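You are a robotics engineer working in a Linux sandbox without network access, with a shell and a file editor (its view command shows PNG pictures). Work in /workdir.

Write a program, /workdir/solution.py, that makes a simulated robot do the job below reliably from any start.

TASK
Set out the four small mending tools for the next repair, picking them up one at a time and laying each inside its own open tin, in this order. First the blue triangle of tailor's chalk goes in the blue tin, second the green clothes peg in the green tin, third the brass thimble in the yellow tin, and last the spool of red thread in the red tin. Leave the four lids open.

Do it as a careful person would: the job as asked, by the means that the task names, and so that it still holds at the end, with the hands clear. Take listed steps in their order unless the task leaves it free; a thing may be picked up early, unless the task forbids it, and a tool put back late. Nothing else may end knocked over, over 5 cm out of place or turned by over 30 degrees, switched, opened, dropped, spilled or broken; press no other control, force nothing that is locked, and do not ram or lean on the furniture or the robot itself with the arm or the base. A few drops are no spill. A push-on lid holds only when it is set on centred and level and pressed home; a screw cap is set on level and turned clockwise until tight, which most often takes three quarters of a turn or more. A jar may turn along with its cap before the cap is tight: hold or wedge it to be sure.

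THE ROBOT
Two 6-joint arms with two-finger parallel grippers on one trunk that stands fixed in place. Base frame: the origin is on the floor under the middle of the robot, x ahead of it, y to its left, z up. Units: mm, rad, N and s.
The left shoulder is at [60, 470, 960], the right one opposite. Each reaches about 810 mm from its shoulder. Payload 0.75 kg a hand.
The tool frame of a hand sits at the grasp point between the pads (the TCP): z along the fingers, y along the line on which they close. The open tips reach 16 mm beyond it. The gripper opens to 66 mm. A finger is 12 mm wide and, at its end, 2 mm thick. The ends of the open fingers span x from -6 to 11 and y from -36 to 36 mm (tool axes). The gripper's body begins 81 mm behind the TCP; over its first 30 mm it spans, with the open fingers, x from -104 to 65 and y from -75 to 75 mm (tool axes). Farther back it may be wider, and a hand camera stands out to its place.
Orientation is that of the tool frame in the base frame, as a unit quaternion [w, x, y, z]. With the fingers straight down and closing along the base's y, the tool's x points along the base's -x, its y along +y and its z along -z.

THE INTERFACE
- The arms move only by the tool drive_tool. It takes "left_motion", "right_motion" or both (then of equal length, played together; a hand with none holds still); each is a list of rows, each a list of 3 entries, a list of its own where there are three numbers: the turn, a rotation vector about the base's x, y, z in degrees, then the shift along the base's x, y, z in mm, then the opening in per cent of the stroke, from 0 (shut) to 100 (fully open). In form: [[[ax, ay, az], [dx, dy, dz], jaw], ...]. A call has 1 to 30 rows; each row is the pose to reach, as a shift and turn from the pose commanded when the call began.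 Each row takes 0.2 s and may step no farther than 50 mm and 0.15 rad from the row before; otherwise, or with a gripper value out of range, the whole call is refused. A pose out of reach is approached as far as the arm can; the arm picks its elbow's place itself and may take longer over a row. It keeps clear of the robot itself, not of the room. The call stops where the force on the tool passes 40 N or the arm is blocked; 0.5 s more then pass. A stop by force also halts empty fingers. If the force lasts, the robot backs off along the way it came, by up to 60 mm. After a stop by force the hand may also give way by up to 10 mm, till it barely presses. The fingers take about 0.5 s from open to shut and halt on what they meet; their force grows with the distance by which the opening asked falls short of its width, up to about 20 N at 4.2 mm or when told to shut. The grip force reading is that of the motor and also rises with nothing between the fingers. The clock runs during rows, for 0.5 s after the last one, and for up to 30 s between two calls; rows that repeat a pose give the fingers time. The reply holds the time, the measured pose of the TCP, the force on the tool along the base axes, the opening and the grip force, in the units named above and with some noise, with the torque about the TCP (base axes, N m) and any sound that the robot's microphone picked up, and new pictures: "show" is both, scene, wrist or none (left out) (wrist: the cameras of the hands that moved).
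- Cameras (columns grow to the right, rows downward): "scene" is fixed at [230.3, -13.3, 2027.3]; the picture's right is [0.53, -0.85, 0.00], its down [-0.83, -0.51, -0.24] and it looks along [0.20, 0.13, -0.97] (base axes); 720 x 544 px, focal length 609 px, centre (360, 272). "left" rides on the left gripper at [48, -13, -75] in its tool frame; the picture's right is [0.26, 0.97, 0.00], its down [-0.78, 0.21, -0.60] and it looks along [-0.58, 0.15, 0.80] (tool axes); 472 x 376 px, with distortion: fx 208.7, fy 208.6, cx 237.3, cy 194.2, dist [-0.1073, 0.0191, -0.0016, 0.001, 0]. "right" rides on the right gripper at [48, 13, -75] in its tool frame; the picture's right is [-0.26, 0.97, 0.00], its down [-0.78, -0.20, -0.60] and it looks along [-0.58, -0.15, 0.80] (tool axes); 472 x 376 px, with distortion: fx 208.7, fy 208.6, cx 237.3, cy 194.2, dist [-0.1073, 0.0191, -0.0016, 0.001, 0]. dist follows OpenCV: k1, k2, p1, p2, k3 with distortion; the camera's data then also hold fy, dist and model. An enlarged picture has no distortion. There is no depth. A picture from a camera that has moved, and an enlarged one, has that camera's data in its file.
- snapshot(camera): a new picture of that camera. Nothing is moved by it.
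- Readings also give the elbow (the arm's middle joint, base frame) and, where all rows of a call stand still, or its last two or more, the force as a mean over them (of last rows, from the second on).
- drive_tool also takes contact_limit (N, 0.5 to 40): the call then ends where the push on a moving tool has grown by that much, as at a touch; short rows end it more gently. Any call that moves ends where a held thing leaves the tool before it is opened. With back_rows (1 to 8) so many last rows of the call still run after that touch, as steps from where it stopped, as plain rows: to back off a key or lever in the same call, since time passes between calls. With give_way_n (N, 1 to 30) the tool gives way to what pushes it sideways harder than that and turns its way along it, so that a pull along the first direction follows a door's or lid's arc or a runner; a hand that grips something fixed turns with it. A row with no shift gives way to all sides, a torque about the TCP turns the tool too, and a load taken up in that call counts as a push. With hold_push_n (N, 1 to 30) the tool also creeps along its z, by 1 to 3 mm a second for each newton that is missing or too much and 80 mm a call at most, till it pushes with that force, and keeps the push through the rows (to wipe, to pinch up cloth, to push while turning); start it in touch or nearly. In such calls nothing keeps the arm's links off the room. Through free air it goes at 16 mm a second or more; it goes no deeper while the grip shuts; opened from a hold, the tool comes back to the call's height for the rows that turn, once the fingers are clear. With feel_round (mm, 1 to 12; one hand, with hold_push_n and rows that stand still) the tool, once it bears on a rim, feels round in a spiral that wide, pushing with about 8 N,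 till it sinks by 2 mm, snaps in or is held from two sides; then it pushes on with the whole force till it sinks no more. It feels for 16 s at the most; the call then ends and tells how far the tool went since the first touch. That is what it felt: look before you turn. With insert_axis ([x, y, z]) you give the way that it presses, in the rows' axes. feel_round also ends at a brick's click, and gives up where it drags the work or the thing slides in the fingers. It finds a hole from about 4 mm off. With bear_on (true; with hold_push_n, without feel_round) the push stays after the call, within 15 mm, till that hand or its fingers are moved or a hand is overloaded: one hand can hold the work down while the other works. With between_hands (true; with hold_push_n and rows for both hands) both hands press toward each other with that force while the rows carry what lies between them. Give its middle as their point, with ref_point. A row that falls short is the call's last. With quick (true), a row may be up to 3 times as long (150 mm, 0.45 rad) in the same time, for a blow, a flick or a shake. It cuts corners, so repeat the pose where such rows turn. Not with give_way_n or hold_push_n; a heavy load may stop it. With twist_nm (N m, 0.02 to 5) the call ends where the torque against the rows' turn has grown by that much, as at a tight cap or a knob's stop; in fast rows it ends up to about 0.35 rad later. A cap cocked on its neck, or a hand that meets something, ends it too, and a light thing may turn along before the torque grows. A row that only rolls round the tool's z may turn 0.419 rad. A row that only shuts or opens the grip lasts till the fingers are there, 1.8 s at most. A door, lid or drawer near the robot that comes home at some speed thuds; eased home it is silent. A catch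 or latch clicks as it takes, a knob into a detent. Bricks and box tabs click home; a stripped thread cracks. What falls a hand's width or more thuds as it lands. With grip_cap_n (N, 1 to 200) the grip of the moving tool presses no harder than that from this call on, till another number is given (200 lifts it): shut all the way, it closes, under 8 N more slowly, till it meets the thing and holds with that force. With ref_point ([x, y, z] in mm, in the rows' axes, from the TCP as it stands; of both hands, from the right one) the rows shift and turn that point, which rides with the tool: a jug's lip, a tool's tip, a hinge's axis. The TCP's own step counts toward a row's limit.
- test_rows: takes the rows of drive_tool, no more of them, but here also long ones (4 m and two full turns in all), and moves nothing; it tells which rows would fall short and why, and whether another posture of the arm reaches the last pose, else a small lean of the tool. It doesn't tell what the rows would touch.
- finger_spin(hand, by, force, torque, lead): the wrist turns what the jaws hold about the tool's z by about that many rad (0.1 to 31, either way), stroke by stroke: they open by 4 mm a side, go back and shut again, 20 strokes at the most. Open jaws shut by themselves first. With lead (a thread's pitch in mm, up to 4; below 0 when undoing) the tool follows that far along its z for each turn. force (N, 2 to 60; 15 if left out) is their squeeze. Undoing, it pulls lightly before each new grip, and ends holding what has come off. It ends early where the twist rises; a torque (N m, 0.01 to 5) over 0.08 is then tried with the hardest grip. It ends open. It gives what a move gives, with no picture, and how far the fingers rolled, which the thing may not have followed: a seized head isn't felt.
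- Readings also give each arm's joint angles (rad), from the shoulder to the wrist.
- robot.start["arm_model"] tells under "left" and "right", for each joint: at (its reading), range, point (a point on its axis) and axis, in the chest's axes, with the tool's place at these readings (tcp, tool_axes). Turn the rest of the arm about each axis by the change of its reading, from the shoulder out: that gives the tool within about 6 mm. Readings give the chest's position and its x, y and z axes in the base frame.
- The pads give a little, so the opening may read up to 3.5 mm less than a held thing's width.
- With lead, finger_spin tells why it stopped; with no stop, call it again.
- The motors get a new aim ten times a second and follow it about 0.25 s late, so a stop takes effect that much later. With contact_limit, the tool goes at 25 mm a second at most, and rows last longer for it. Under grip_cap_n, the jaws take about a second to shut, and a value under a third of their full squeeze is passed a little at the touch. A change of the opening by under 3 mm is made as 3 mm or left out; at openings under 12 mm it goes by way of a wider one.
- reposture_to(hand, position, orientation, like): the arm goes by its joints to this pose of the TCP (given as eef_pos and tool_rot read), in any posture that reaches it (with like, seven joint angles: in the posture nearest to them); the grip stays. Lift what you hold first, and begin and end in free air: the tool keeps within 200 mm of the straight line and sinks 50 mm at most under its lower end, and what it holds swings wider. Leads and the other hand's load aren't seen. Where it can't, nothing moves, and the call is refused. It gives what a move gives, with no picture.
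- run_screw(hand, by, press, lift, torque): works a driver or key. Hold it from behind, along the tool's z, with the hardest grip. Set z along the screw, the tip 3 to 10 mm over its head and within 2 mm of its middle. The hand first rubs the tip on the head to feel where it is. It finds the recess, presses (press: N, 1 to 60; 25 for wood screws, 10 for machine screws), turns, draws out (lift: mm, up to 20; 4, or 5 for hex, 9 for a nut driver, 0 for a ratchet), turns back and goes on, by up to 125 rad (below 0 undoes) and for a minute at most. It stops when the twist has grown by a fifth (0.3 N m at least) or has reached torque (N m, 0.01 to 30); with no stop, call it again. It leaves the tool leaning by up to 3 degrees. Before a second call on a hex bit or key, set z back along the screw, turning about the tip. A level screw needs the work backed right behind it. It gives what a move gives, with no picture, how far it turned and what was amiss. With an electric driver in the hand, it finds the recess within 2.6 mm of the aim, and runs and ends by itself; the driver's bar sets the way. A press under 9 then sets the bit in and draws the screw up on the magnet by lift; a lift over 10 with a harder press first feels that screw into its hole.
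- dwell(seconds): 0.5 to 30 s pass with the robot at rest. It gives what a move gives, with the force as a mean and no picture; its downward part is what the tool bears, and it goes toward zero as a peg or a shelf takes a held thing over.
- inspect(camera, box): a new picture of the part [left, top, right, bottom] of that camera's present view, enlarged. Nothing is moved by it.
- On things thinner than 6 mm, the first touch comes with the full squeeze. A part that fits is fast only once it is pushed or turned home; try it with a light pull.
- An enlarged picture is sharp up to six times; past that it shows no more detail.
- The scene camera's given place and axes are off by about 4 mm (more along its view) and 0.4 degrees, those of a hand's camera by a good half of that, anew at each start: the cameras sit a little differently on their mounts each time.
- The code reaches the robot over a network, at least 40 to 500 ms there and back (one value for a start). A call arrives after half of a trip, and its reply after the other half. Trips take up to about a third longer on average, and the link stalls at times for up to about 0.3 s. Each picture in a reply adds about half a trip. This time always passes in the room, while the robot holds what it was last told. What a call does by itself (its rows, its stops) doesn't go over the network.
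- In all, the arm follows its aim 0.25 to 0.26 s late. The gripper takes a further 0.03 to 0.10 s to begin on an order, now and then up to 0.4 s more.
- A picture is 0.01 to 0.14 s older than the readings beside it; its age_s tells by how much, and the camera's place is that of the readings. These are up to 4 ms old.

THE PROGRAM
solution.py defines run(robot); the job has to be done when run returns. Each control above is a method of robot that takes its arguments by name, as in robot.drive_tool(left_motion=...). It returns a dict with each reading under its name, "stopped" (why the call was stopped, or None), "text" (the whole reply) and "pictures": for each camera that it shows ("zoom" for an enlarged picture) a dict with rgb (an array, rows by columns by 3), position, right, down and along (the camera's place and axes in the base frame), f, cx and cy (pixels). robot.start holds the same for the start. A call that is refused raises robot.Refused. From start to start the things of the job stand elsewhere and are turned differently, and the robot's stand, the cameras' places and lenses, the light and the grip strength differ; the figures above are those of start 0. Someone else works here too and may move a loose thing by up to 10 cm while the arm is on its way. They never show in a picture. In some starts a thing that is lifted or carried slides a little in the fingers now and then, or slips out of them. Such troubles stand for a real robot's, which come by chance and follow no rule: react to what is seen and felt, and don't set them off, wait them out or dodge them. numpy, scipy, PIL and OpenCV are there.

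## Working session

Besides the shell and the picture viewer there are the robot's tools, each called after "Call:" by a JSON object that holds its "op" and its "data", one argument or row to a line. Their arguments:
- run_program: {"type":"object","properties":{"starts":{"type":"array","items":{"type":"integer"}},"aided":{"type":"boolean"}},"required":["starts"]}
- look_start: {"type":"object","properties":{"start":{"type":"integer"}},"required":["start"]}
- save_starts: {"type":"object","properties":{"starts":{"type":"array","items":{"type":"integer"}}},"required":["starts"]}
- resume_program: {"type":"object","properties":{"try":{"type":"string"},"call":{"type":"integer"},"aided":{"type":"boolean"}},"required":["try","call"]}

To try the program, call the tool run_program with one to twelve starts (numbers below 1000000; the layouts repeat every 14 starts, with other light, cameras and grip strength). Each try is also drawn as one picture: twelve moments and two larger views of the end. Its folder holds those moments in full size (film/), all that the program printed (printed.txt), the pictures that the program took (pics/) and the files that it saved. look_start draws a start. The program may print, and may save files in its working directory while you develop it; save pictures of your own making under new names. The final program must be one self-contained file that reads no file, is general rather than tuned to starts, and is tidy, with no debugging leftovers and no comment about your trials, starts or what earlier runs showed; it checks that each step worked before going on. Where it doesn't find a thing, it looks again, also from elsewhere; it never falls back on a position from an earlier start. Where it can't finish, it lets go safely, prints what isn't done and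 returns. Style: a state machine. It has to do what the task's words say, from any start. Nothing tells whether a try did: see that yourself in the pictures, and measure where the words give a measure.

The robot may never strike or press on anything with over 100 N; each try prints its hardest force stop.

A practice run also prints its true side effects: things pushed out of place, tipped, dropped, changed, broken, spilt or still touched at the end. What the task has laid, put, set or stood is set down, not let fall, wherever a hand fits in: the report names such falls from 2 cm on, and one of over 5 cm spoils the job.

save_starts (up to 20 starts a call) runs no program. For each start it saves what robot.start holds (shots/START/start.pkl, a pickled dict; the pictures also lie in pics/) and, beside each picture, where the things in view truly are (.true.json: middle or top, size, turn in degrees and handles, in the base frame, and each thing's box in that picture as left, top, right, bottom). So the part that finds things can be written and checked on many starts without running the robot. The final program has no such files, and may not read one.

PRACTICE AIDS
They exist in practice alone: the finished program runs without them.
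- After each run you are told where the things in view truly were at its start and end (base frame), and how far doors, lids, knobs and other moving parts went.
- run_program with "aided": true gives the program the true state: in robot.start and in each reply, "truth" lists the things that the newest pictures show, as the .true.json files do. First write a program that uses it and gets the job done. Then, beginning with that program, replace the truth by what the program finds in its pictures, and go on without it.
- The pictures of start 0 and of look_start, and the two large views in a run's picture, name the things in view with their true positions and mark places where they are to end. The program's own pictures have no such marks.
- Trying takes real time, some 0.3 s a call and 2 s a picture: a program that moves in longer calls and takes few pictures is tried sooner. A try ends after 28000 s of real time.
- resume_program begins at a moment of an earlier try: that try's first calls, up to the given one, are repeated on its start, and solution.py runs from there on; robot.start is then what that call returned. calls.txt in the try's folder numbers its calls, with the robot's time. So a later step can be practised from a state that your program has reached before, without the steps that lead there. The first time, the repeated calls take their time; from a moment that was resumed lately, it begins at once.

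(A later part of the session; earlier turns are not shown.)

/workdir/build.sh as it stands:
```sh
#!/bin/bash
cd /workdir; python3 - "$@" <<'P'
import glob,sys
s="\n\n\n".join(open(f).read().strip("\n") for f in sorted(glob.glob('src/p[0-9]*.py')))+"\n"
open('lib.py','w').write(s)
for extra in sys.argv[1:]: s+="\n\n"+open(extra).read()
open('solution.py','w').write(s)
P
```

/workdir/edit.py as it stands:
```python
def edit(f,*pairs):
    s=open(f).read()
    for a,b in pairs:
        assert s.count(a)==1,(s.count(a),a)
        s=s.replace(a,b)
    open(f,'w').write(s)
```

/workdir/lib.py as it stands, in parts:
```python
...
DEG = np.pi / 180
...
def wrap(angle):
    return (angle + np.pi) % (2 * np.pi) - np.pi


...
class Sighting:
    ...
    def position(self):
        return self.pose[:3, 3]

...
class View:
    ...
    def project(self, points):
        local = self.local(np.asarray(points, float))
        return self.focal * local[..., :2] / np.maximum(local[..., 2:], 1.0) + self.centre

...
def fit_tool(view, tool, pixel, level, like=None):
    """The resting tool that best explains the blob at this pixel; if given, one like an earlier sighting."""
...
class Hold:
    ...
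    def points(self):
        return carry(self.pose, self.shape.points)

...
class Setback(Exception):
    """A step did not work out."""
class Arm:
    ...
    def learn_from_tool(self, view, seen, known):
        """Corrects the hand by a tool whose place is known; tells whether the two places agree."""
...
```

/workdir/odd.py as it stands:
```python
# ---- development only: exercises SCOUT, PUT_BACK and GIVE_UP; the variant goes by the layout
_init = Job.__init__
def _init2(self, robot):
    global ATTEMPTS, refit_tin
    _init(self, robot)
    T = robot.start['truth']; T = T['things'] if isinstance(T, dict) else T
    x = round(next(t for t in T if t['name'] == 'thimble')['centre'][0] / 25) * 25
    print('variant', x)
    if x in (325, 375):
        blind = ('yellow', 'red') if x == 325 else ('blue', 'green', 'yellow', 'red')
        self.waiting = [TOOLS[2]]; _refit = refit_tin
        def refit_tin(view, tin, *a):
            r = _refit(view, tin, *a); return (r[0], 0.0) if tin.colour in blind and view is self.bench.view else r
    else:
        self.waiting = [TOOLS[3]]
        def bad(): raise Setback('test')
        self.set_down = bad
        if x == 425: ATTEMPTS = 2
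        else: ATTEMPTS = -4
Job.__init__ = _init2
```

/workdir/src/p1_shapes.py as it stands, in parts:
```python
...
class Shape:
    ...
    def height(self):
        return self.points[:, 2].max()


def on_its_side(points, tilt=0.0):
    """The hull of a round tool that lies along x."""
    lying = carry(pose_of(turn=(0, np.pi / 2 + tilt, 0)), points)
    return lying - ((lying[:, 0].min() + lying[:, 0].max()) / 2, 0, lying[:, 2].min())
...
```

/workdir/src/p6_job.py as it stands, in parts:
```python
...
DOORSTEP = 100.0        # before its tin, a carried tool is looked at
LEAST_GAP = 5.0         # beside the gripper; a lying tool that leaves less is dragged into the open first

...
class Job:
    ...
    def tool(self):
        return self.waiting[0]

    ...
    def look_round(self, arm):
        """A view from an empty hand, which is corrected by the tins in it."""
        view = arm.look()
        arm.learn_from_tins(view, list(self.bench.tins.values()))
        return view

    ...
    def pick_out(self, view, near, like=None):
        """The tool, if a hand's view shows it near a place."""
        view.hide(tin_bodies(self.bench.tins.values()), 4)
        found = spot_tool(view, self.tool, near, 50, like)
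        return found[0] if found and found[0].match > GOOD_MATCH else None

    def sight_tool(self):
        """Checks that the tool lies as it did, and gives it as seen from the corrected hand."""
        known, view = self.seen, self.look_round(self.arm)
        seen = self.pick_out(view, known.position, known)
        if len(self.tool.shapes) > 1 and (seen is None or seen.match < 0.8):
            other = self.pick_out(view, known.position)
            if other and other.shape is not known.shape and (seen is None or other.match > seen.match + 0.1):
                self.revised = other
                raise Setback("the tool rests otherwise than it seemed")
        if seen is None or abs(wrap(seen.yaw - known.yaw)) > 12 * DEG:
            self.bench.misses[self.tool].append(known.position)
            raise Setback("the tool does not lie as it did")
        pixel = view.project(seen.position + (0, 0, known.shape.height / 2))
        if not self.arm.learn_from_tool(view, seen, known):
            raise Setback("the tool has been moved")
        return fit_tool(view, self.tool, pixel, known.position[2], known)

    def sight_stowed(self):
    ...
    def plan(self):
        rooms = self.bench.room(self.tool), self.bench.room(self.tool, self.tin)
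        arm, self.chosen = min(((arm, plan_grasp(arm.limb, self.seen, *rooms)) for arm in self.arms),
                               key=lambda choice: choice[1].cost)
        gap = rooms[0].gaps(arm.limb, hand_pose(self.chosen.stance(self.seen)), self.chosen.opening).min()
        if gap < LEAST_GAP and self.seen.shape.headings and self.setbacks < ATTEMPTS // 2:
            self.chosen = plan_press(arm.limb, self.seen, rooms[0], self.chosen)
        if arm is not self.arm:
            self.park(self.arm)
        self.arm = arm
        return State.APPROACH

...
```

Call:
{"op": "run_program", "data": {
  "starts": [3,7],
  "aided": true
}}

```text
start 3: the program ran to its end; ended at 210 s after 91 calls; force stops 0; side effects: none; picture: runs/017_start3/film.png
truly, at the start (base frame, mm): tailors chalk middle [295.0, 253.0, 928.0], turned 160.0 degrees; blue hinged tin top [435.0, 260.0, 929.0], turned -90.0 degrees; clothes peg middle [306.0, 90.0, 930.0], turned -173.0 degrees; green hinged tin top [435.0, 100.0, 929.0], turned -90.0 degrees; thimble middle [325.0, -50.0, 935.0], turned -90.0 degrees; yellow hinged tin top [435.0, -60.0, 929.0], turned -90.0 degrees; thread spool middle [325.0, -180.0, 947.0], turned -90.0 degrees; red hinged tin top [435.0, -220.0, 929.0], turned -90.0 degrees; peg leg ag middle [307.0, 98.0, 930.0], turned to -0.0 degrees (shut 0.0, open 17.0); green hinged tin lid middle [497.0, 100.0, 1031.0], turned to 105.0 degrees (shut 0.0, open 105.0); yellow hinged tin lid middle [497.0, -60.0, 1031.0], turned to 105.0 degrees (shut 0.0, open 105.0); green hinged tin middle [435.0, 100.0, 955.0], turned -90.0 degrees; red hinged tin lid middle [497.0, -220.0, 1031.0], turned to 105.0 degrees (shut 0.0, open 105.0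); yellow hinged tin middle [435.0, -60.0, 955.0], turned -90.0 degrees; red hinged tin middle [435.0, -220.0, 955.0], turned -90.0 degrees; blue hinged tin lid middle [497.0, 260.0, 1031.0], turned to 105.0 degrees (shut 0.0, open 105.0)
truly, at the end (base frame, mm): tailors chalk middle [295.0, 253.0, 928.0], turned 160.0 degrees; blue hinged tin top [435.0, 260.0, 929.0], turned -90.0 degrees; clothes peg middle [306.0, 90.0, 930.0], turned -173.0 degrees; green hinged tin top [435.0, 100.0, 929.0], turned -90.0 degrees; thimble middle [325.0, -50.0, 935.0], turned -90.0 degrees; yellow hinged tin top [435.0, -60.0, 929.0], turned -90.0 degrees; thread spool middle [325.0, -180.0, 947.0], turned -90.0 degrees; red hinged tin top [435.0, -220.0, 929.0], turned -90.0 degrees; yellow duster middle [432.0, -812.0, 926.0], its own corners [[314.0, -731.0, 926.0], [349.0, -925.0, 926.0], [545.0, -890.0, 926.0], [509.0, -696.0, 926.0]], 100% lying open; blue hinged tin lid middle [497.0, 260.0, 1031.0], turned to 105.0 degrees (shut 0.0, open 105.0); card laundry ticket middle [560.0, 410.0, 925.0], turned -90.0 degrees; blue hinged tin middle [435.0, 260.0, 955.0], turned -90.0 degrees; measuring jug middle [610.0, -687.0, 983.0], turned -120.0 degrees; red hinged tin lid middle [497.0, -220.0, 1031.0], turned to 105.0 degrees (shut 0.0, open 105.0); detergent cup middle [650.0, -530.0, 958.0], turned -90.0 degrees
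truly, parts that move: peg leg ag turns from 0 (shut) to 17 (open) degrees: -0 at the start, -0 to -0 on the way, -0 at the end; green hinged tin lid turns from 0 (shut) to 105 (open) degrees: 105 at the start, 105 to 105 on the way, 105 at the end; yellow hinged tin lid turns from 0 (shut) to 105 (open) degrees: 105 at the start, 105 to 105 on the way, 105 at the end; red hinged tin lid turns from 0 (shut) to 105 (open) degrees: 105 at the start, 105 to 105 on the way, 105 at the end; blue hinged tin lid turns from 0 (shut) to 105 (open) degrees: 105 at the start, 105 to 105 on the way, 105 at the end; peg leg cm turns from 0 (shut) to 17 (open) degrees: -0 at the start, -0 to -0 on the way, -0 at the end; peg leg cj turns from 0 (shut) to 17 (open) degrees: -0 at the start, -0 to -0 on the way, -0 at the end
variant 325
APPROACH: the tool has been moved
APPROACH: the tool has been moved
APPROACH: the tool has been moved
APPROACH: the tool has been moved
APPROACH: the tool has been moved
APPROACH: the tool has been moved
APPROACH: the tool has been moved
APPROACH: the tool has been moved
APPROACH: the tool has been moved
APPROACH: the tool has been moved
Not done: the tailor's chalk was not seen in the blue tin.
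Not done: the clothes peg was not seen in the green tin.
Not done: the thimble was not seen in the yellow tin.
Not done: the thread spool was not seen in the red tin.
calls 92 cpu 74

start 7: the program ran to its end; ended at 221 s after 91 calls; force stops 0; side effects: none; picture: runs/017_start7/film.png
truly, at the start (base frame, mm): tailors chalk middle [375.0, 198.0, 928.0], turned 124.0 degrees; blue hinged tin top [485.0, 210.0, 929.0], turned -90.0 degrees; clothes peg middle [379.0, 40.0, 930.0], turned -90.0 degrees; green hinged tin top [485.0, 50.0, 929.0], turned -90.0 degrees; thimble middle [375.0, -100.0, 935.0], turned -90.0 degrees; yellow hinged tin top [485.0, -110.0, 929.0], turned -90.0 degrees; thread spool middle [388.0, -228.0, 947.0], turned 119.0 degrees; red hinged tin top [485.0, -270.0, 929.0], turned -90.0 degrees; peg leg ag middle [371.0, 43.0, 930.0], turned to -0.0 degrees (shut 0.0, open 17.0); yellow hinged tin middle [485.0, -110.0, 955.0], turned -90.0 degrees; yellow hinged tin lid middle [547.0, -110.0, 1031.0], turned to 105.0 degrees (shut 0.0, open 105.0); rechargeable cell middle [461.0, 641.0, 932.0], turned -89.0 degrees; red hinged tin middle [485.0, -270.0, 955.0], turned -90.0 degrees; red hinged tin lid middle [547.0, -270.0, 1031.0], turned to 105.0 degrees (shut 0.0, open 105.0); green hinged tin middle [485.0, 50.0, 955.0], turned -90.0 degrees; green hinged tin lid middle [547.0, 50.0, 1031.0], turned to 105.0 degrees (shut 0.0, open 105.0)
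truly, at the end (base frame, mm): tailors chalk middle [375.0, 198.0, 928.0], turned 124.0 degrees; blue hinged tin top [485.0, 210.0, 929.0], turned -90.0 degrees; clothes peg middle [379.0, 40.0, 930.0], turned -90.0 degrees; green hinged tin top [485.0, 50.0, 929.0], turned -90.0 degrees; thimble middle [375.0, -100.0, 935.0], turned -90.0 degrees; yellow hinged tin top [485.0, -110.0, 929.0], turned -90.0 degrees; thread spool middle [388.0, -228.0, 947.0], turned 119.0 degrees; red hinged tin top [485.0, -270.0, 929.0], turned -90.0 degrees; red hinged tin middle [485.0, -270.0, 955.0], turned -90.0 degrees; red hinged tin lid middle [547.0, -270.0, 1031.0], turned to 105.0 degrees (shut 0.0, open 105.0); yellow duster middle [483.0, -861.0, 926.0], its own corners [[364.0, -781.0, 926.0], [399.0, -975.0, 926.0], [595.0, -940.0, 926.0], [560.0, -746.0, 926.0]], 100% lying open; card laundry ticket middle [610.0, 360.0, 925.0], turned -90.0 degrees
truly, parts that move: peg leg ag turns from 0 (shut) to 17 (open) degrees: -0 at the start, -0 to -0 on the way, -0 at the end; yellow hinged tin lid turns from 0 (shut) to 105 (open) degrees: 105 at the start, 105 to 105 on the way, 105 at the end; red hinged tin lid turns from 0 (shut) to 105 (open) degrees: 105 at the start, 105 to 105 on the way, 105 at the end; green hinged tin lid turns from 0 (shut) to 105 (open) degrees: 105 at the start, 105 to 105 on the way, 105 at the end; blue hinged tin lid turns from 0 (shut) to 105 (open) degrees: 105 at the start, 105 to 105 on the way, 105 at the end; leak alarm switch turns from 0 (shut) to 36 (open) degrees: -0 at the start, -0 to -0 on the way, -0 at the end; peg leg cm turns from 0 (shut) to 17 (open) degrees: -0 at the start, -0 to -0 on the way, -0 at the end; peg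 leg cj turns from 0 (shut) to 17 (open) degrees: -0 at the start, -0 to -0 on the way, -0 at the end
variant 375
APPROACH: the tool has been moved
APPROACH: the tool has been moved
APPROACH: the tool has been moved
APPROACH: the tool has been moved
APPROACH: the tool has been moved
APPROACH: the tool has been moved
APPROACH: the tool has been moved
APPROACH: the tool has been moved
APPROACH: the tool has been moved
APPROACH: the tool has been moved
Not done: the tailor's chalk was not seen in the blue tin.
Not done: the clothes peg was not seen in the green tin.
Not done: the thimble was not seen in the yellow tin.
Not done: the thread spool was not seen in the red tin.
calls 92 cpu 90
```

```bash
cd /workdir; grep -m3 "^tool False" runs/017_start3/trace.txt runs/017_start7/trace.txt | cut -c1-160; python3 - <<'E'
from edit import edit
edit('src/p6_job.py',('''        """Checks that the tool lies as it did, and gives it as seen from the corrected hand."""
        known, view = self.seen, self.look_round(self.arm)
        seen = self.pick_out(view, known.position, known)
        if len(self.tool.shapes) > 1 and (seen is None or seen.match < 0.8):
            other = self.pick_out(view, known.position)
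            if other and other.shape is not known.shape and (seen is None or other.match > seen.match + 0.1):
                self.revised = other
                raise Setback("the tool rests otherwise than it seemed")
        if seen is None or abs(wrap(seen.yaw - known.yaw)) > 12 * DEG:
            self.bench.misses[self.tool].append(known.position)
            raise Setback("the tool does not lie as it did")
        pixel = view.project(seen.position + (0, 0, known.shape.height / 2))
        if not self.arm.learn_from_tool(view, seen, known):
            raise Setback("the tool has been moved")
        return fit_tool(view, self.tool, pixel, known.position[2], known)
''','''        """Checks that the tool lies as planned for, and gives it as seen from the corrected hand."""
        known, view = self.seen, self.look_round(self.arm)
        seen = self.pick_out(view, known.position, known)
        if seen is None or seen.match < 0.8:
            other = self.pick_out(view, known.position)
            if other and (seen is None or other.match > seen.match + 0.1):
                seen = other
        if seen is None:
            self.bench.misses[self.tool].append(known.position)
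            raise Setback("the tool is not where it was seen")
        pixel = view.project(seen.position + (0, 0, seen.shape.height / 2))
        alike = seen.shape is known.shape and abs(wrap(seen.yaw - known.yaw)) < 12 * DEG
        if not (alike and self.arm.learn_from_tool(view, seen, known)):
            self.revised = seen
            raise Setback("the tool lies otherwise than it was seen")
        return fit_tool(view, self.tool, pixel, known.position[2], known)
'''))
E
./build.sh dbg.py odd.py
```

```text
runs/017_start3/trace.txt:tool False brass#0 (332.6 -35.0 920.3) y0 m0.87 miss [11.6 21.1  0. ] err [14.1 10.9 -3.8 | -2.3 0.2 -1.4]
runs/017_start3/trace.txt:tool False brass#0 (333.4 -34.8 920.3) y0 m0.91 miss [12.5 21.1  0. ] err [14.1 11.8 -4.5 | -2.4 0.2 -1.5]
runs/017_start3/trace.txt:tool False brass#0 (333.5 -34.8 920.3) y0 m0.93 miss [12.4 21.2  0. ] err [14.2 12.0 -4.7 | -2.5 0.1 -1.6]
runs/017_start7/trace.txt:tool False brass#0 (374.3 -104.0 938.9) y0 m0.92 miss [  0.1 -16.8   0. ] err [-2.2 1.9 13.2 | 2.7 1.2 -1.7]
runs/017_start7/trace.txt:tool False brass#0 (374.0 -104.2 938.9) y0 m0.90 miss [ -0.2 -17.    0. ] err [-2.4 2.0 13.3 | 2.7 1.2 -1.8]
runs/017_start7/trace.txt:tool False brass#0 (374.6 -104.1 938.9) y0 m0.87 miss [  0.3 -16.9   0. ] err [-2.5 1.9 13.2 | 2.8 1.2 -1.7]
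```

Call:
{"op": "run_program", "data": {
  "starts": [3,7],
  "aided": true
}}

```text
start 3: the program ran to its end; ended at 111 s after 78 calls; force stops 0; side effects: none; picture: runs/018_start3/film.png
truly, at the start (base frame, mm): tailors chalk middle [295.0, 253.0, 928.0], turned 160.0 degrees; blue hinged tin top [435.0, 260.0, 929.0], turned -90.0 degrees; clothes peg middle [306.0, 90.0, 930.0], turned -173.0 degrees; green hinged tin top [435.0, 100.0, 929.0], turned -90.0 degrees; thimble middle [325.0, -50.0, 935.0], turned -90.0 degrees; yellow hinged tin top [435.0, -60.0, 929.0], turned -90.0 degrees; thread spool middle [325.0, -180.0, 947.0], turned -90.0 degrees; red hinged tin top [435.0, -220.0, 929.0], turned -90.0 degrees; peg leg ag middle [307.0, 98.0, 930.0], turned to -0.0 degrees (shut 0.0, open 17.0); green hinged tin lid middle [497.0, 100.0, 1031.0], turned to 105.0 degrees (shut 0.0, open 105.0); yellow hinged tin lid middle [497.0, -60.0, 1031.0], turned to 105.0 degrees (shut 0.0, open 105.0); green hinged tin middle [435.0, 100.0, 955.0], turned -90.0 degrees; red hinged tin lid middle [497.0, -220.0, 1031.0], turned to 105.0 degrees (shut 0.0, open 105.0); yellow hinged tin middle [435.0, -60.0, 955.0], turned -90.0 degrees; red hinged tin middle [435.0, -220.0, 955.0], turned -90.0 degrees; blue hinged tin lid middle [497.0, 260.0, 1031.0], turned to 105.0 degrees (shut 0.0, open 105.0)
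truly, at the end (base frame, mm): tailors chalk middle [295.0, 253.0, 928.0], turned 160.0 degrees; blue hinged tin top [435.0, 260.0, 929.0], turned -90.0 degrees; clothes peg middle [306.0, 90.0, 930.0], turned -173.0 degrees; green hinged tin top [435.0, 100.0, 929.0], turned -90.0 degrees; thimble middle [447.0, -68.0, 939.0], turned -102.0 degrees; yellow hinged tin top [436.0, -57.0, 929.0], turned -90.0 degrees; thread spool middle [325.0, -180.0, 947.0], turned -90.0 degrees; red hinged tin top [435.0, -220.0, 929.0], turned -90.0 degrees; yellow duster middle [432.0, -812.0, 926.0], its own corners [[314.0, -731.0, 926.0], [349.0, -925.0, 926.0], [545.0, -890.0, 926.0], [509.0, -696.0, 926.0]], 100% lying open; blue hinged tin lid middle [497.0, 260.0, 1031.0], turned to 105.0 degrees (shut 0.0, open 105.0); card laundry ticket middle [560.0, 410.0, 925.0], turned -90.0 degrees; measuring jug middle [610.0, -687.0, 983.0], turned -120.0 degrees; blue hinged tin middle [435.0, 260.0, 955.0], turned -90.0 degrees; red hinged tin lid middle [497.0, -220.0, 1031.0], turned to 105.0 degrees (shut 0.0, open 105.0); detergent cup middle [650.0, -530.0, 958.0], turned -90.0 degrees; red hinged tin middle [435.0, -220.0, 955.0], turned -90.0 degrees
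truly, parts that move: peg leg ag turns from 0 (shut) to 17 (open) degrees: -0 at the start, -0 to -0 on the way, -0 at the end; green hinged tin lid turns from 0 (shut) to 105 (open) degrees: 105 at the start, 105 to 105 on the way, 105 at the end; yellow hinged tin lid turns from 0 (shut) to 105 (open) degrees: 105 at the start, 105 to 105 on the way, 105 at the end; red hinged tin lid turns from 0 (shut) to 105 (open) degrees: 105 at the start, 105 to 105 on the way, 105 at the end; blue hinged tin lid turns from 0 (shut) to 105 (open) degrees: 105 at the start, 105 to 105 on the way, 105 at the end; peg leg cm turns from 0 (shut) to 17 (open) degrees: -0 at the start, -0 to -0 on the way, -0 at the end; peg leg cj turns from 0 (shut) to 17 (open) degrees: -0 at the start, -0 to -0 on the way, -0 at the end; peg leg cn turns from 0 (shut) to 17 (open) degrees: -0 at the start, -0 to -0 on the way, -0 at the end
variant 325
Not done: the tailor's chalk was not seen in the blue tin.
Not done: the clothes peg was not seen in the green tin.
Not done: the thread spool was not seen in the red tin.
calls 79 cpu 22

start 7: the program ran to its end; ended at 147 s after 96 calls; force stops 0; side effects: none; picture: runs/018_start7/film.png
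truly, at the start (base frame, mm): tailors chalk middle [375.0, 198.0, 928.0], turned 124.0 degrees; blue hinged tin top [485.0, 210.0, 929.0], turned -90.0 degrees; clothes peg middle [379.0, 40.0, 930.0], turned -90.0 degrees; green hinged tin top [485.0, 50.0, 929.0], turned -90.0 degrees; thimble middle [375.0, -100.0, 935.0], turned -90.0 degrees; yellow hinged tin top [485.0, -110.0, 929.0], turned -90.0 degrees; thread spool middle [388.0, -228.0, 947.0], turned 119.0 degrees; red hinged tin top [485.0, -270.0, 929.0], turned -90.0 degrees; peg leg ag middle [371.0, 43.0, 930.0], turned to -0.0 degrees (shut 0.0, open 17.0); yellow hinged tin middle [485.0, -110.0, 955.0], turned -90.0 degrees; yellow hinged tin lid middle [547.0, -110.0, 1031.0], turned to 105.0 degrees (shut 0.0, open 105.0); rechargeable cell middle [461.0, 641.0, 932.0], turned -89.0 degrees; red hinged tin middle [485.0, -270.0, 955.0], turned -90.0 degrees; red hinged tin lid middle [547.0, -270.0, 1031.0], turned to 105.0 degrees (shut 0.0, open 105.0); green hinged tin middle [485.0, 50.0, 955.0], turned -90.0 degrees; green hinged tin lid middle [547.0, 50.0, 1031.0], turned to 105.0 degrees (shut 0.0, open 105.0)
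truly, at the end (base frame, mm): tailors chalk middle [375.0, 198.0, 928.0], turned 124.0 degrees; blue hinged tin top [485.0, 210.0, 929.0], turned -90.0 degrees; clothes peg middle [379.0, 40.0, 930.0], turned -90.0 degrees; green hinged tin top [485.0, 50.0, 929.0], turned -90.0 degrees; thimble middle [498.0, -115.0, 939.0], turned -76.0 degrees; yellow hinged tin top [485.0, -109.0, 929.0], turned -90.0 degrees; thread spool middle [388.0, -228.0, 947.0], turned 119.0 degrees; red hinged tin top [485.0, -270.0, 929.0], turned -90.0 degrees; red hinged tin lid middle [547.0, -270.0, 1031.0], turned to 105.0 degrees (shut 0.0, open 105.0); red hinged tin middle [485.0, -270.0, 955.0], turned -90.0 degrees; yellow duster middle [483.0, -861.0, 926.0], its own corners [[364.0, -781.0, 926.0], [399.0, -975.0, 926.0], [595.0, -940.0, 926.0], [560.0, -746.0, 926.0]], 100% lying open; card laundry ticket middle [610.0, 360.0, 925.0], turned -90.0 degrees
truly, parts that move: peg leg ag turns from 0 (shut) to 17 (open) degrees: -0 at the start, -0 to -0 on the way, -0 at the end; yellow hinged tin lid turns from 0 (shut) to 105 (open) degrees: 105 at the start, 105 to 105 on the way, 105 at the end; red hinged tin lid turns from 0 (shut) to 105 (open) degrees: 105 at the start, 105 to 105 on the way, 105 at the end; green hinged tin lid turns from 0 (shut) to 105 (open) degrees: 105 at the start, 105 to 105 on the way, 105 at the end; blue hinged tin lid turns from 0 (shut) to 105 (open) degrees: 105 at the start, 105 to 105 on the way, 105 at the end; leak alarm switch turns from 0 (shut) to 36 (open) degrees: -0 at the start, -0 to -0 on the way, -0 at the end; peg leg cm turns from 0 (shut) to 17 (open) degrees: -0 at the start, -0 to -0 on the way, -0 at the end; peg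 leg cj turns from 0 (shut) to 17 (open) degrees: -0 at the start, -0 to -0 on the way, -0 at the end
variant 375
APPROACH: the tool lies otherwise than it was seen
Not done: the tailor's chalk was not seen in the blue tin.
Not done: the clothes peg was not seen in the green tin.
Not done: the thread spool was not seen in the red tin.
calls 97 cpu 35
```

```bash
cd /workdir; python3 - <<'E'
from edit import edit
edit('src/p1_shapes.py',('''        return self.points[:, 2].max()
''','''        return self.points[:, 2].max()

    @property
    def flat(self):
        return self.height < self.width
'''))
edit('src/p6_job.py',('if gap < LEAST_GAP and self.seen.shape.headings and','if gap < LEAST_GAP and self.seen.shape.flat and'),
('a lying tool that leaves less','a flat tool that leaves less'))
E
./build.sh dbg.py drop.py
```

```text
(no output)
```

Call:
{"op": "run_program", "data": {
  "starts": [24,28,29,34,35,40],
  "aided": true
}}

```text
start 24: the program ran to its end; ended at 568 s after 398 calls; force stops 0; side effects: none; picture: runs/019_start24/film.png
truly, at the start (base frame, mm): tailors chalk middle [366.0, 266.0, 928.0], turned -50.0 degrees; blue hinged tin top [485.0, 210.0, 929.0], turned -90.0 degrees; clothes peg middle [367.0, 40.0, 930.0], turned -86.0 degrees; green hinged tin top [485.0, 50.0, 929.0], turned -90.0 degrees; thimble middle [375.0, -100.0, 935.0], turned -90.0 degrees; yellow hinged tin top [485.0, -110.0, 929.0], turned -90.0 degrees; thread spool middle [375.0, -230.0, 947.0], turned -90.0 degrees; red hinged tin top [485.0, -270.0, 929.0], turned -90.0 degrees; peg leg ag middle [359.0, 43.0, 930.0], turned to -0.0 degrees (shut 0.0, open 17.0); yellow hinged tin middle [485.0, -110.0, 955.0], turned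 -90.0 degrees; yellow hinged tin lid middle [547.0, -110.0, 1031.0], turned to 105.0 degrees (shut 0.0, open 105.0); rechargeable cell middle [462.0, 641.0, 932.0], turned -89.0 degrees; red hinged tin middle [485.0, -270.0, 955.0], turned -90.0 degrees; red hinged tin lid middle [547.0, -270.0, 1031.0], turned to 105.0 degrees (shut 0.0, open 105.0); green hinged tin middle [485.0, 50.0, 955.0], turned -90.0 degrees; green hinged tin lid middle [547.0, 50.0, 1031.0], turned to 105.0 degrees (shut 0.0, open 105.0)
truly, at the end (base frame, mm): tailors chalk middle [502.0, 208.0, 932.0], turned -114.0 degrees; blue hinged tin top [486.0, 207.0, 929.0], turned -90.0 degrees; clothes peg middle [487.0, 48.0, 934.0], turned 180.0 degrees; green hinged tin top [485.0, 52.0, 929.0], turned -90.0 degrees; thimble middle [497.0, -118.0, 937.0], turned 60.0 degrees; yellow hinged tin top [485.0, -110.0, 929.0], turned -90.0 degrees; thread spool middle [494.0, -272.0, 942.0], turned -95.0 degrees; red hinged tin top [485.0, -270.0, 929.0], turned -90.0 degrees; red hinged tin lid middle [547.0, -270.0, 1031.0], turned to 105.0 degrees (shut 0.0, open 105.0); red hinged tin middle [485.0, -270.0, 955.0], turned -90.0 degrees; yellow duster middle [482.0, -862.0, 926.0], its own corners [[364.0, -781.0, 926.0], [399.0, -975.0, 926.0], [595.0, -940.0, 926.0], [559.0, -746.0, 926.0]], 100% lying open
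truly, parts that move: peg leg ag turns from 0 (shut) to 17 (open) degrees: -0 at the start, -0 to -0 on the way, -0 at the end; yellow hinged tin lid turns from 0 (shut) to 105 (open) degrees: 105 at the start, 105 to 105 on the way, 105 at the end; red hinged tin lid turns from 0 (shut) to 105 (open) degrees: 105 at the start, 104.9 to 105 on the way, 105 at the end; green hinged tin lid turns from 0 (shut) to 105 (open) degrees: 105 at the start, 105 to 105 on the way, 105 at the end; blue hinged tin lid turns from 0 (shut) to 105 (open) degrees: 105 at the start, 105 to 105 on the way, 105 at the end; cells drawer slides from 0 (shut) to 460 (open) mm: 0 at the start, 0 to 0 on the way, 0 at the end; peg leg cm turns from 0 (shut) to 17 (open) degrees: -0 at the start, -0 to -0 on the way, -0 at the end; peg leg cj turns from 0 (shut) to 17 (open) degrees: -0 at the start, -0 to -0 on the way, -0 at the end
DROP blue align [487.7 213.5 1007.3 y-177.5 l8.1,-10.2]
ALIGN: dropped
GRIP: the tool is not where it was seen
DROP green carry [395.1 43.9 1024.3 y-151.4 l-6.0,-13.4]
CARRY: dropped
DROP brass lift [385.1 -109.8 994.0 y163.5 l-4.5,-15.6]
LIFT: dropped
DROP spool align [445.0 -277.9 1039.7 y179.0 l1.1,-13.9]
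ALIGN: dropped
calls 399 cpu 61

start 28: the program ran to its end; ended at 457 s after 390 calls; force stops 0; side effects: none; picture: runs/019_start28/film.png
truly, at the start (base frame, mm): tailors chalk middle [451.0, 352.0, 928.0], turned -160.0 degrees; blue hinged tin top [585.0, 310.0, 929.0], turned -90.0 degrees; clothes peg middle [479.0, 140.0, 930.0], turned -90.0 degrees; green hinged tin top [585.0, 150.0, 929.0], turned -90.0 degrees; thimble middle [452.0, -13.0, 935.0], turned -34.0 degrees; yellow hinged tin top [585.0, -10.0, 929.0], turned -90.0 degrees; thread spool middle [475.0, -130.0, 947.0], turned -90.0 degrees; red hinged tin top [585.0, -170.0, 929.0], turned -90.0 degrees; peg leg ag middle [471.0, 143.0, 930.0], turned to -0.0 degrees (shut 0.0, open 17.0); green hinged tin middle [585.0, 150.0, 955.0], turned -90.0 degrees; blue hinged tin middle [585.0, 310.0, 955.0], turned -90.0 degrees; green hinged tin lid middle [647.0, 150.0, 1031.0], turned to 105.0 degrees (shut 0.0, open 105.0); red hinged tin middle [585.0, -170.0, 955.0], turned -90.0 degrees; yellow hinged tin middle [585.0, -10.0, 955.0], turned -90.0 degrees; blue hinged tin lid middle [647.0, 310.0, 1031.0], turned to 105.0 degrees (shut 0.0, open 105.0); red hinged tin lid middle [647.0, -170.0, 1031.0], turned to 105.0 degrees (shut 0.0, open 105.0)
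truly, at the end (base frame, mm): tailors chalk middle [583.0, 305.0, 932.0], turned 122.0 degrees; blue hinged tin top [585.0, 307.0, 929.0], turned -90.0 degrees; clothes peg middle [582.0, 149.0, 934.0], turned 178.0 degrees; green hinged tin top [585.0, 154.0, 929.0], turned -90.0 degrees; thimble middle [589.0, -28.0, 937.0], turned -129.0 degrees; yellow hinged tin top [581.0, -10.0, 929.0], turned -91.0 degrees; thread spool middle [589.0, -161.0, 942.0], turned -85.0 degrees; red hinged tin top [585.0, -171.0, 929.0], turned -90.0 degrees; yellow duster middle [582.0, -762.0, 926.0], its own corners [[464.0, -681.0, 926.0], [499.0, -875.0, 926.0], [695.0, -840.0, 926.0], [659.0, -646.0, 926.0]], 100% lying open
truly, parts that move: peg leg ag turns from 0 (shut) to 17 (open) degrees: -0 at the start, -0 to -0 on the way, -0 at the end; green hinged tin lid turns from 0 (shut) to 105 (open) degrees: 105 at the start, 105 to 105 on the way, 105 at the end; blue hinged tin lid turns from 0 (shut) to 105 (open) degrees: 105 at the start, 105 to 105 on the way, 105 at the end; red hinged tin lid turns from 0 (shut) to 105 (open) degrees: 105 at the start, 105 to 105 on the way, 105 at the end; yellow hinged tin lid turns from 0 (shut) to 105 (open) degrees: 105 at the start, 105 to 105 on the way, 105 at the end; cells drawer slides from 0 (shut) to 460 (open) mm: 0 at the start, 0 to 0 on the way, 0 at the end; peg leg cj turns from 0 (shut) to 17 (open) degrees: -0 at the start, -0 to -0 on the way, -0 at the end; peg leg cm turns from 0 (shut) to 17 (open) degrees: -0 at the start, -0 to -0 on the way, -0 at the end
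DROP blue carry [462.1 351.5 1024.1 y42.4 l-4.4,-6.6]
CARRY: dropped
DROP green carry [491.2 150.3 1026.5 y-157.6 l-8.7,-15.2]
CARRY: dropped
DROP brass align [566.9 8.1 1047.6 y197.8 l36.6,-38.5]
ALIGN: dropped
DROP spool align [536.2 -167.3 1054.8 y182.1 l10.9,-23.1]
ALIGN: dropped
calls 391 cpu 53

start 29: the program ran to its end; ended at 547 s after 385 calls; force stops 0; side effects: none; picture: runs/019_start29/film.png
truly, at the start (base frame, mm): tailors chalk middle [377.0, 45.0, 928.0], turned 148.0 degrees; blue hinged tin top [485.0, 110.0, 929.0], turned -90.0 degrees; clothes peg middle [388.0, -55.0, 930.0], turned 44.0 degrees; green hinged tin top [485.0, -50.0, 929.0], turned -90.0 degrees; thimble middle [375.0, -200.0, 935.0], turned -90.0 degrees; yellow hinged tin top [485.0, -210.0, 929.0], turned -90.0 degrees; thread spool middle [375.0, -330.0, 947.0], turned -90.0 degrees; red hinged tin top [485.0, -370.0, 929.0], turned -90.0 degrees; rechargeable cell middle [411.0, 541.0, 932.0], turned -96.0 degrees; rechargeable cell middle [461.0, 541.0, 932.0], turned -89.0 degrees; yellow hinged tin lid middle [547.0, -210.0, 1031.0], turned to 105.0 degrees (shut 0.0, open 105.0); yellow hinged tin middle [485.0, -210.0, 955.0], turned -90.0 degrees; peg leg ag middle [392.0, -63.0, 930.0], turned to -0.0 degrees (shut 0.0, open 17.0); red hinged tin lid middle [547.0, -370.0, 1031.0], turned to 105.0 degrees (shut 0.0, open 105.0); red hinged tin middle [485.0, -370.0, 955.0], turned -90.0 degrees; green hinged tin lid middle [547.0, -50.0, 1031.0], turned to 105.0 degrees (shut 0.0, open 105.0)
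truly, at the end (base frame, mm): tailors chalk middle [483.0, 111.0, 932.0], turned 121.0 degrees; blue hinged tin top [485.0, 110.0, 929.0], turned -90.0 degrees; clothes peg middle [484.0, -50.0, 931.0], turned 1.0 degrees; green hinged tin top [485.0, -50.0, 929.0], turned -90.0 degrees; thimble middle [497.0, -216.0, 937.0], turned -85.0 degrees; yellow hinged tin top [485.0, -210.0, 929.0], turned -90.0 degrees; thread spool middle [491.0, -368.0, 951.0], turned -77.0 degrees; red hinged tin top [485.0, -370.0, 929.0], turned -90.0 degrees; red hinged tin lid middle [547.0, -370.0, 1031.0], turned to 105.0 degrees (shut 0.0, open 105.0); red hinged tin middle [485.0, -370.0, 955.0], turned -90.0 degrees; peg leg cm middle [654.0, -496.0, 936.0], turned to -0.0 degrees (shut 0.0, open 17.0); clothes peg middle [663.0, -498.0, 936.0], turned -87.0 degrees
truly, parts that move: yellow hinged tin lid turns from 0 (shut) to 105 (open) degrees: 105 at the start, 105 to 105 on the way, 105 at the end; peg leg ag turns from 0 (shut) to 17 (open) degrees: -0 at the start, -0 to -0 on the way, -0 at the end; red hinged tin lid turns from 0 (shut) to 105 (open) degrees: 105 at the start, 105 to 105 on the way, 105 at the end; green hinged tin lid turns from 0 (shut) to 105 (open) degrees: 105 at the start, 105 to 105 on the way, 105 at the end; peg leg cm turns from 0 (shut) to 17 (open) degrees: -0 at the start, -0 to -0 on the way, -0 at the end; blue hinged tin lid turns from 0 (shut) to 105 (open) degrees: 105 at the start, 105 to 105 on the way, 105 at the end; peg leg cj turns from 0 (shut) to 17 (open) degrees: -0 at the start, -0 to -0 on the way, -0 at the end; peg leg ck turns from 0 (shut) to 17 (open) degrees: -0 at the start, -0 to -0 on the way, -0 at the end
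DROP blue carry [368.6 101.4 1009.9 y-170.7 l5.1,-11.3]
CARRY: dropped
GRIP: the tool is not where it was seen
DROP green carry [377.2 -53.5 998.2 y97.6 l1.2,-9.3]
CARRY: dropped
DROP brass carry [373.3 -202.8 1015.7 y171.6 l-5.7,-15.2]
CARRY: dropped
slid [1.  0.  1.5] [0. 0. 0.]
DROP spool lift [363.1 -323.0 1013.2 y164.9 l-2.8,-11.5]
LIFT: dropped
calls 386 cpu 54

start 34: the program ran to its end; ended at 485 s after 404 calls; force stops 0; side effects: none; picture: runs/019_start34/film.png
truly, at the start (base frame, mm): tailors chalk middle [332.0, 200.0, 928.0], turned -85.0 degrees; blue hinged tin top [435.0, 160.0, 929.0], turned -90.0 degrees; clothes peg middle [342.0, -4.0, 930.0], turned 74.0 degrees; green hinged tin top [435.0, 0.0, 929.0], turned -90.0 degrees; thimble middle [325.0, -150.0, 935.0], turned -90.0 degrees; yellow hinged tin top [435.0, -160.0, 929.0], turned -90.0 degrees; thread spool middle [325.0, -280.0, 947.0], turned -90.0 degrees; red hinged tin top [435.0, -320.0, 929.0], turned -90.0 degrees; yellow hinged tin lid middle [497.0, -160.0, 1031.0], turned to 105.0 degrees (shut 0.0, open 105.0); yellow hinged tin middle [435.0, -160.0, 955.0], turned -90.0 degrees; rechargeable cell middle [361.0, 591.0, 932.0], turned -96.0 degrees; red hinged tin lid middle [497.0, -320.0, 1031.0], turned to 105.0 degrees (shut 0.0, open 105.0); rechargeable cell middle [411.0, 591.0, 932.0], turned -89.0 degrees; green hinged tin lid middle [497.0, 0.0, 1031.0], turned to 105.0 degrees (shut 0.0, open 105.0); peg leg ag middle [349.0, -9.0, 930.0], turned to -0.0 degrees (shut 0.0, open 17.0); red hinged tin middle [435.0, -320.0, 955.0], turned -90.0 degrees
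truly, at the end (base frame, mm): tailors chalk middle [447.0, 158.0, 932.0], turned -115.0 degrees; blue hinged tin top [436.0, 158.0, 929.0], turned -90.0 degrees; clothes peg middle [431.0, 3.0, 934.0], turned -180.0 degrees; green hinged tin top [432.0, 7.0, 929.0], turned -90.0 degrees; thimble middle [453.0, -164.0, 937.0], turned -44.0 degrees; yellow hinged tin top [436.0, -156.0, 929.0], turned -90.0 degrees; thread spool middle [443.0, -321.0, 951.0], turned -78.0 degrees; red hinged tin top [435.0, -320.0, 929.0], turned -90.0 degrees; red hinged tin lid middle [497.0, -320.0, 1031.0], turned to 105.0 degrees (shut 0.0, open 105.0); red hinged tin middle [435.0, -320.0, 955.0], turned -90.0 degrees; detergent cup middle [650.0, -630.0, 958.0], turned -90.0 degrees; measuring jug middle [610.0, -787.0, 983.0], turned -120.0 degrees; card laundry ticket middle [560.0, 310.0, 925.0], turned -90.0 degrees; yellow duster middle [433.0, -911.0, 926.0], its own corners [[314.0, -831.0, 926.0], [349.0, -1025.0, 926.0], [545.0, -990.0, 926.0], [510.0, -796.0, 926.0]], 100% lying open
truly, parts that move: yellow hinged tin lid turns from 0 (shut) to 105 (open) degrees: 105 at the start, 105 to 105 on the way, 105 at the end; red hinged tin lid turns from 0 (shut) to 105 (open) degrees: 105 at the start, 105 to 105 on the way, 105 at the end; green hinged tin lid turns from 0 (shut) to 105 (open) degrees: 105 at the start, 105 to 105 on the way, 105 at the end; peg leg ag turns from 0 (shut) to 17 (open) degrees: -0 at the start, -0 to -0 on the way, -0 at the end; leak alarm switch turns from 0 (shut) to 36 (open) degrees: -0 at the start, -0 to -0 on the way, -0 at the end; blue hinged tin lid turns from 0 (shut) to 105 (open) degrees: 105 at the start, 104.9 to 105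 on the way, 105 at the end
DROP blue carry [334.4 194.1 1020.4 y-164.3 l5.1,-9.6]
CARRY: dropped
GRIP: the tool lies otherwise than it was seen
APPROACH: the tool is not where it was seen
DROP green lift [324.2 51.1 959.0 y53.1 l-0.4,1.1]
LIFT: dropped
DROP brass carry [338.4 -149.6 1017.0 y172.3 l-5.5,-14.8]
CARRY: dropped
DROP spool carry [341.7 -307.0 1035.1 y179.3 l0.5,-12.4]
CARRY: dropped
calls 405 cpu 61

start 35: the program ran to its end; ended at 609 s after 494 calls; force stops 0; side effects: none; picture: runs/019_start35/film.png
truly, at the start (base frame, mm): tailors chalk middle [375.0, 198.0, 928.0], turned 124.0 degrees; blue hinged tin top [485.0, 210.0, 929.0], turned -90.0 degrees; clothes peg middle [379.0, 40.0, 930.0], turned -90.0 degrees; green hinged tin top [485.0, 50.0, 929.0], turned -90.0 degrees; thimble middle [375.0, -100.0, 935.0], turned -90.0 degrees; yellow hinged tin top [485.0, -110.0, 929.0], turned -90.0 degrees; thread spool middle [388.0, -228.0, 947.0], turned 119.0 degrees; red hinged tin top [485.0, -270.0, 929.0], turned -90.0 degrees; peg leg ag middle [371.0, 43.0, 930.0], turned to -0.0 degrees (shut 0.0, open 17.0); yellow hinged tin lid middle [547.0, -110.0, 1031.0], turned to 105.0 degrees (shut 0.0, open 105.0); yellow hinged tin middle [485.0, -110.0, 955.0], turned -90.0 degrees; green hinged tin lid middle [547.0, 50.0, 1031.0], turned to 105.0 degrees (shut 0.0, open 105.0); green hinged tin middle [485.0, 50.0, 955.0], turned -90.0 degrees; blue hinged tin lid middle [547.0, 210.0, 1031.0], turned to 105.0 degrees (shut 0.0, open 105.0); blue hinged tin middle [485.0, 210.0, 955.0], turned -90.0 degrees; red hinged tin lid middle [547.0, -270.0, 1031.0], turned to 105.0 degrees (shut 0.0, open 105.0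)
truly, at the end (base frame, mm): tailors chalk middle [500.0, 211.0, 932.0], turned 64.0 degrees; blue hinged tin top [486.0, 208.0, 929.0], turned -90.0 degrees; clothes peg middle [485.0, 62.0, 934.0], turned -178.0 degrees; green hinged tin top [485.0, 55.0, 929.0], turned -90.0 degrees; thimble middle [496.0, -116.0, 939.0], turned -97.0 degrees; yellow hinged tin top [485.0, -110.0, 929.0], turned -90.0 degrees; thread spool middle [491.0, -278.0, 942.0], turned -89.0 degrees; red hinged tin top [486.0, -270.0, 929.0], turned -90.0 degrees; red hinged tin lid middle [548.0, -270.0, 1031.0], turned to 105.0 degrees (shut 0.0, open 105.0); red hinged tin middle [486.0, -270.0, 955.0], turned -90.0 degrees; yellow duster middle [483.0, -861.0, 926.0], its own corners [[364.0, -781.0, 926.0], [399.0, -975.0, 926.0], [595.0, -940.0, 926.0], [560.0, -746.0, 926.0]], 100% lying open
truly, parts that move: peg leg ag turns from 0 (shut) to 17 (open) degrees: -0 at the start, -0 to -0 on the way, -0 at the end; yellow hinged tin lid turns from 0 (shut) to 105 (open) degrees: 105 at the start, 105 to 105 on the way, 105 at the end; green hinged tin lid turns from 0 (shut) to 105 (open) degrees: 105 at the start, 105 to 105 on the way, 105 at the end; blue hinged tin lid turns from 0 (shut) to 105 (open) degrees: 105 at the start, 105 to 105 on the way, 105 at the end; red hinged tin lid turns from 0 (shut) to 105 (open) degrees: 105 at the start, 105 to 105 on the way, 105 at the end; cells drawer slides from 0 (shut) to 460 (open) mm: 0 at the start, 0 to 0 on the way, 0 at the end; peg leg cn turns from 0 (shut) to 17 (open) degrees: -0 at the start, -0 to -0 on the way, -0 at the end; peg leg ck turns from 0 (shut) to 17 (open) degrees: -0 at the start, -0 to -0 on the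 way, -0 at the end
DROP blue align [478.9 210.8 1006.9 y-177.5 l7.4,-10.8]
ALIGN: dropped
DROP green carry [392.4 48.1 1021.8 y-156.4 l-5.2,-13.5]
CARRY: dropped
DROP brass carry [391.0 -125.0 1029.6 y176.4 l-4.6,-19.7]
CARRY: dropped
APPROACH: the tool is not where it was seen
APPROACH: the tool is not where it was seen
APPROACH: the tool is not where it was seen
APPROACH: the tool is not where it was seen
slid [-1.   0.   7.5] [0. 0. 0.]
DROP spool carry [388.2 -275.5 1037.5 y179.7 l0.3,-12.5]
CARRY: dropped
calls 495 cpu 85

start 40: the program ran to its end; ended at 593 s after 466 calls; force stops 1, the hardest at 40 N; side effects: none; picture: runs/019_start40/film.png
truly, at the start (base frame, mm): tailors chalk middle [336.0, 256.0, 928.0], turned -110.0 degrees; blue hinged tin top [435.0, 160.0, 929.0], turned -90.0 degrees; clothes peg middle [299.0, -8.0, 930.0], turned 119.0 degrees; green hinged tin top [435.0, 0.0, 929.0], turned -90.0 degrees; thimble middle [325.0, -150.0, 935.0], turned -90.0 degrees; yellow hinged tin top [435.0, -160.0, 929.0], turned -90.0 degrees; thread spool middle [325.0, -280.0, 947.0], turned -90.0 degrees; red hinged tin top [435.0, -320.0, 929.0], turned -90.0 degrees; peg leg ag middle [308.0, -7.0, 930.0], turned to -0.0 degrees (shut 0.0, open 17.0); yellow hinged tin lid middle [497.0, -160.0, 1031.0], turned to 105.0 degrees (shut 0.0, open 105.0); blue hinged tin lid middle [497.0, 160.0, 1031.0], turned to 105.0 degrees (shut 0.0, open 105.0); green hinged tin lid middle [497.0, 0.0, 1031.0], turned to 105.0 degrees (shut 0.0, open 105.0); blue hinged tin middle [435.0, 160.0, 955.0], turned -90.0 degrees; red hinged tin lid middle [497.0, -320.0, 1031.0], turned to 105.0 degrees (shut 0.0, open 105.0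); yellow hinged tin middle [435.0, -160.0, 955.0], turned -90.0 degrees; green hinged tin middle [435.0, 0.0, 955.0], turned -90.0 degrees
truly, at the end (base frame, mm): tailors chalk middle [447.0, 159.0, 932.0], turned -115.0 degrees; blue hinged tin top [435.0, 158.0, 929.0], turned -90.0 degrees; clothes peg middle [434.0, -2.0, 934.0], turned 179.0 degrees; green hinged tin top [436.0, 5.0, 929.0], turned -90.0 degrees; thimble middle [445.0, -161.0, 937.0], turned 98.0 degrees; yellow hinged tin top [443.0, -151.0, 929.0], turned -87.0 degrees; thread spool middle [440.0, -325.0, 951.0], turned -72.0 degrees; red hinged tin top [434.0, -325.0, 929.0], turned -87.0 degrees; red hinged tin lid middle [496.0, -322.0, 1031.0], turned to 105.0 degrees (shut 0.0, open 105.0); red hinged tin middle [434.0, -325.0, 955.0], turned -87.0 degrees; peg leg cm middle [604.0, -446.0, 936.0], turned to -0.0 degrees (shut 0.0, open 17.0); clothes peg middle [613.0, -448.0, 936.0], turned -87.0 degrees; detergent cup middle [650.0, -630.0, 958.0], turned -90.0 degrees; peg leg cn middle [635.0, -448.0, 936.0], turned to -0.0 degrees (shut 0.0, open 17.0); measuring jug middle [610.0, -787.0, 983.0], turned -120.0 degrees; peg leg cj middle [603.0, -366.0, 936.0], turned to -0.0 degrees (shut 0.0, open 17.0)
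truly, parts that move: peg leg ag turns from 0 (shut) to 17 (open) degrees: -0 at the start, -0 to -0 on the way, -0 at the end; yellow hinged tin lid turns from 0 (shut) to 105 (open) degrees: 105 at the start, 105 to 105 on the way, 105 at the end; blue hinged tin lid turns from 0 (shut) to 105 (open) degrees: 105 at the start, 105 to 105 on the way, 105 at the end; green hinged tin lid turns from 0 (shut) to 105 (open) degrees: 105 at the start, 105 to 105 on the way, 105 at the end; red hinged tin lid turns from 0 (shut) to 105 (open) degrees: 105 at the start, 105 to 105 on the way, 105 at the end; peg leg cm turns from 0 (shut) to 17 (open) degrees: -0 at the start, -0 to -0 on the way, -0 at the end; peg leg cn turns from 0 (shut) to 17 (open) degrees: -0 at the start, -0 to -0 on the way, -0 at the end; peg leg cj turns from 0 (shut) to 17 (open) degrees: -0 at the start, -0 to -0 on the way, -0 at the end
DROP blue carry [330.2 198.0 1023.6 y-175.0 l3.9,-11.2]
CARRY: dropped
DROP green lift [307.0 -19.0 984.4 y118.6 l-10.8,-7.9]
LIFT: dropped
DROP brass carry [338.9 -166.0 1034.8 y176.8 l-6.3,-16.3]
CARRY: dropped
GRIP: stopped in row 1 (right hand): the force on the tool passed its limit at 40 N (the readings are from after the stop); the commanded pose is now the measured one
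APPROACH: the hand met something on its way down
slid [ 0.1 -0.  -3.2] [-0. -5.  0.]
slid [1. 0. 0.] [0. 0. 0.]
ALIGN: the tin is not where it was
DROP spool carry [330.5 -311.3 1036.3 y176.4 l0.2,-11.8]
CARRY: dropped
calls 467 cpu 60
```

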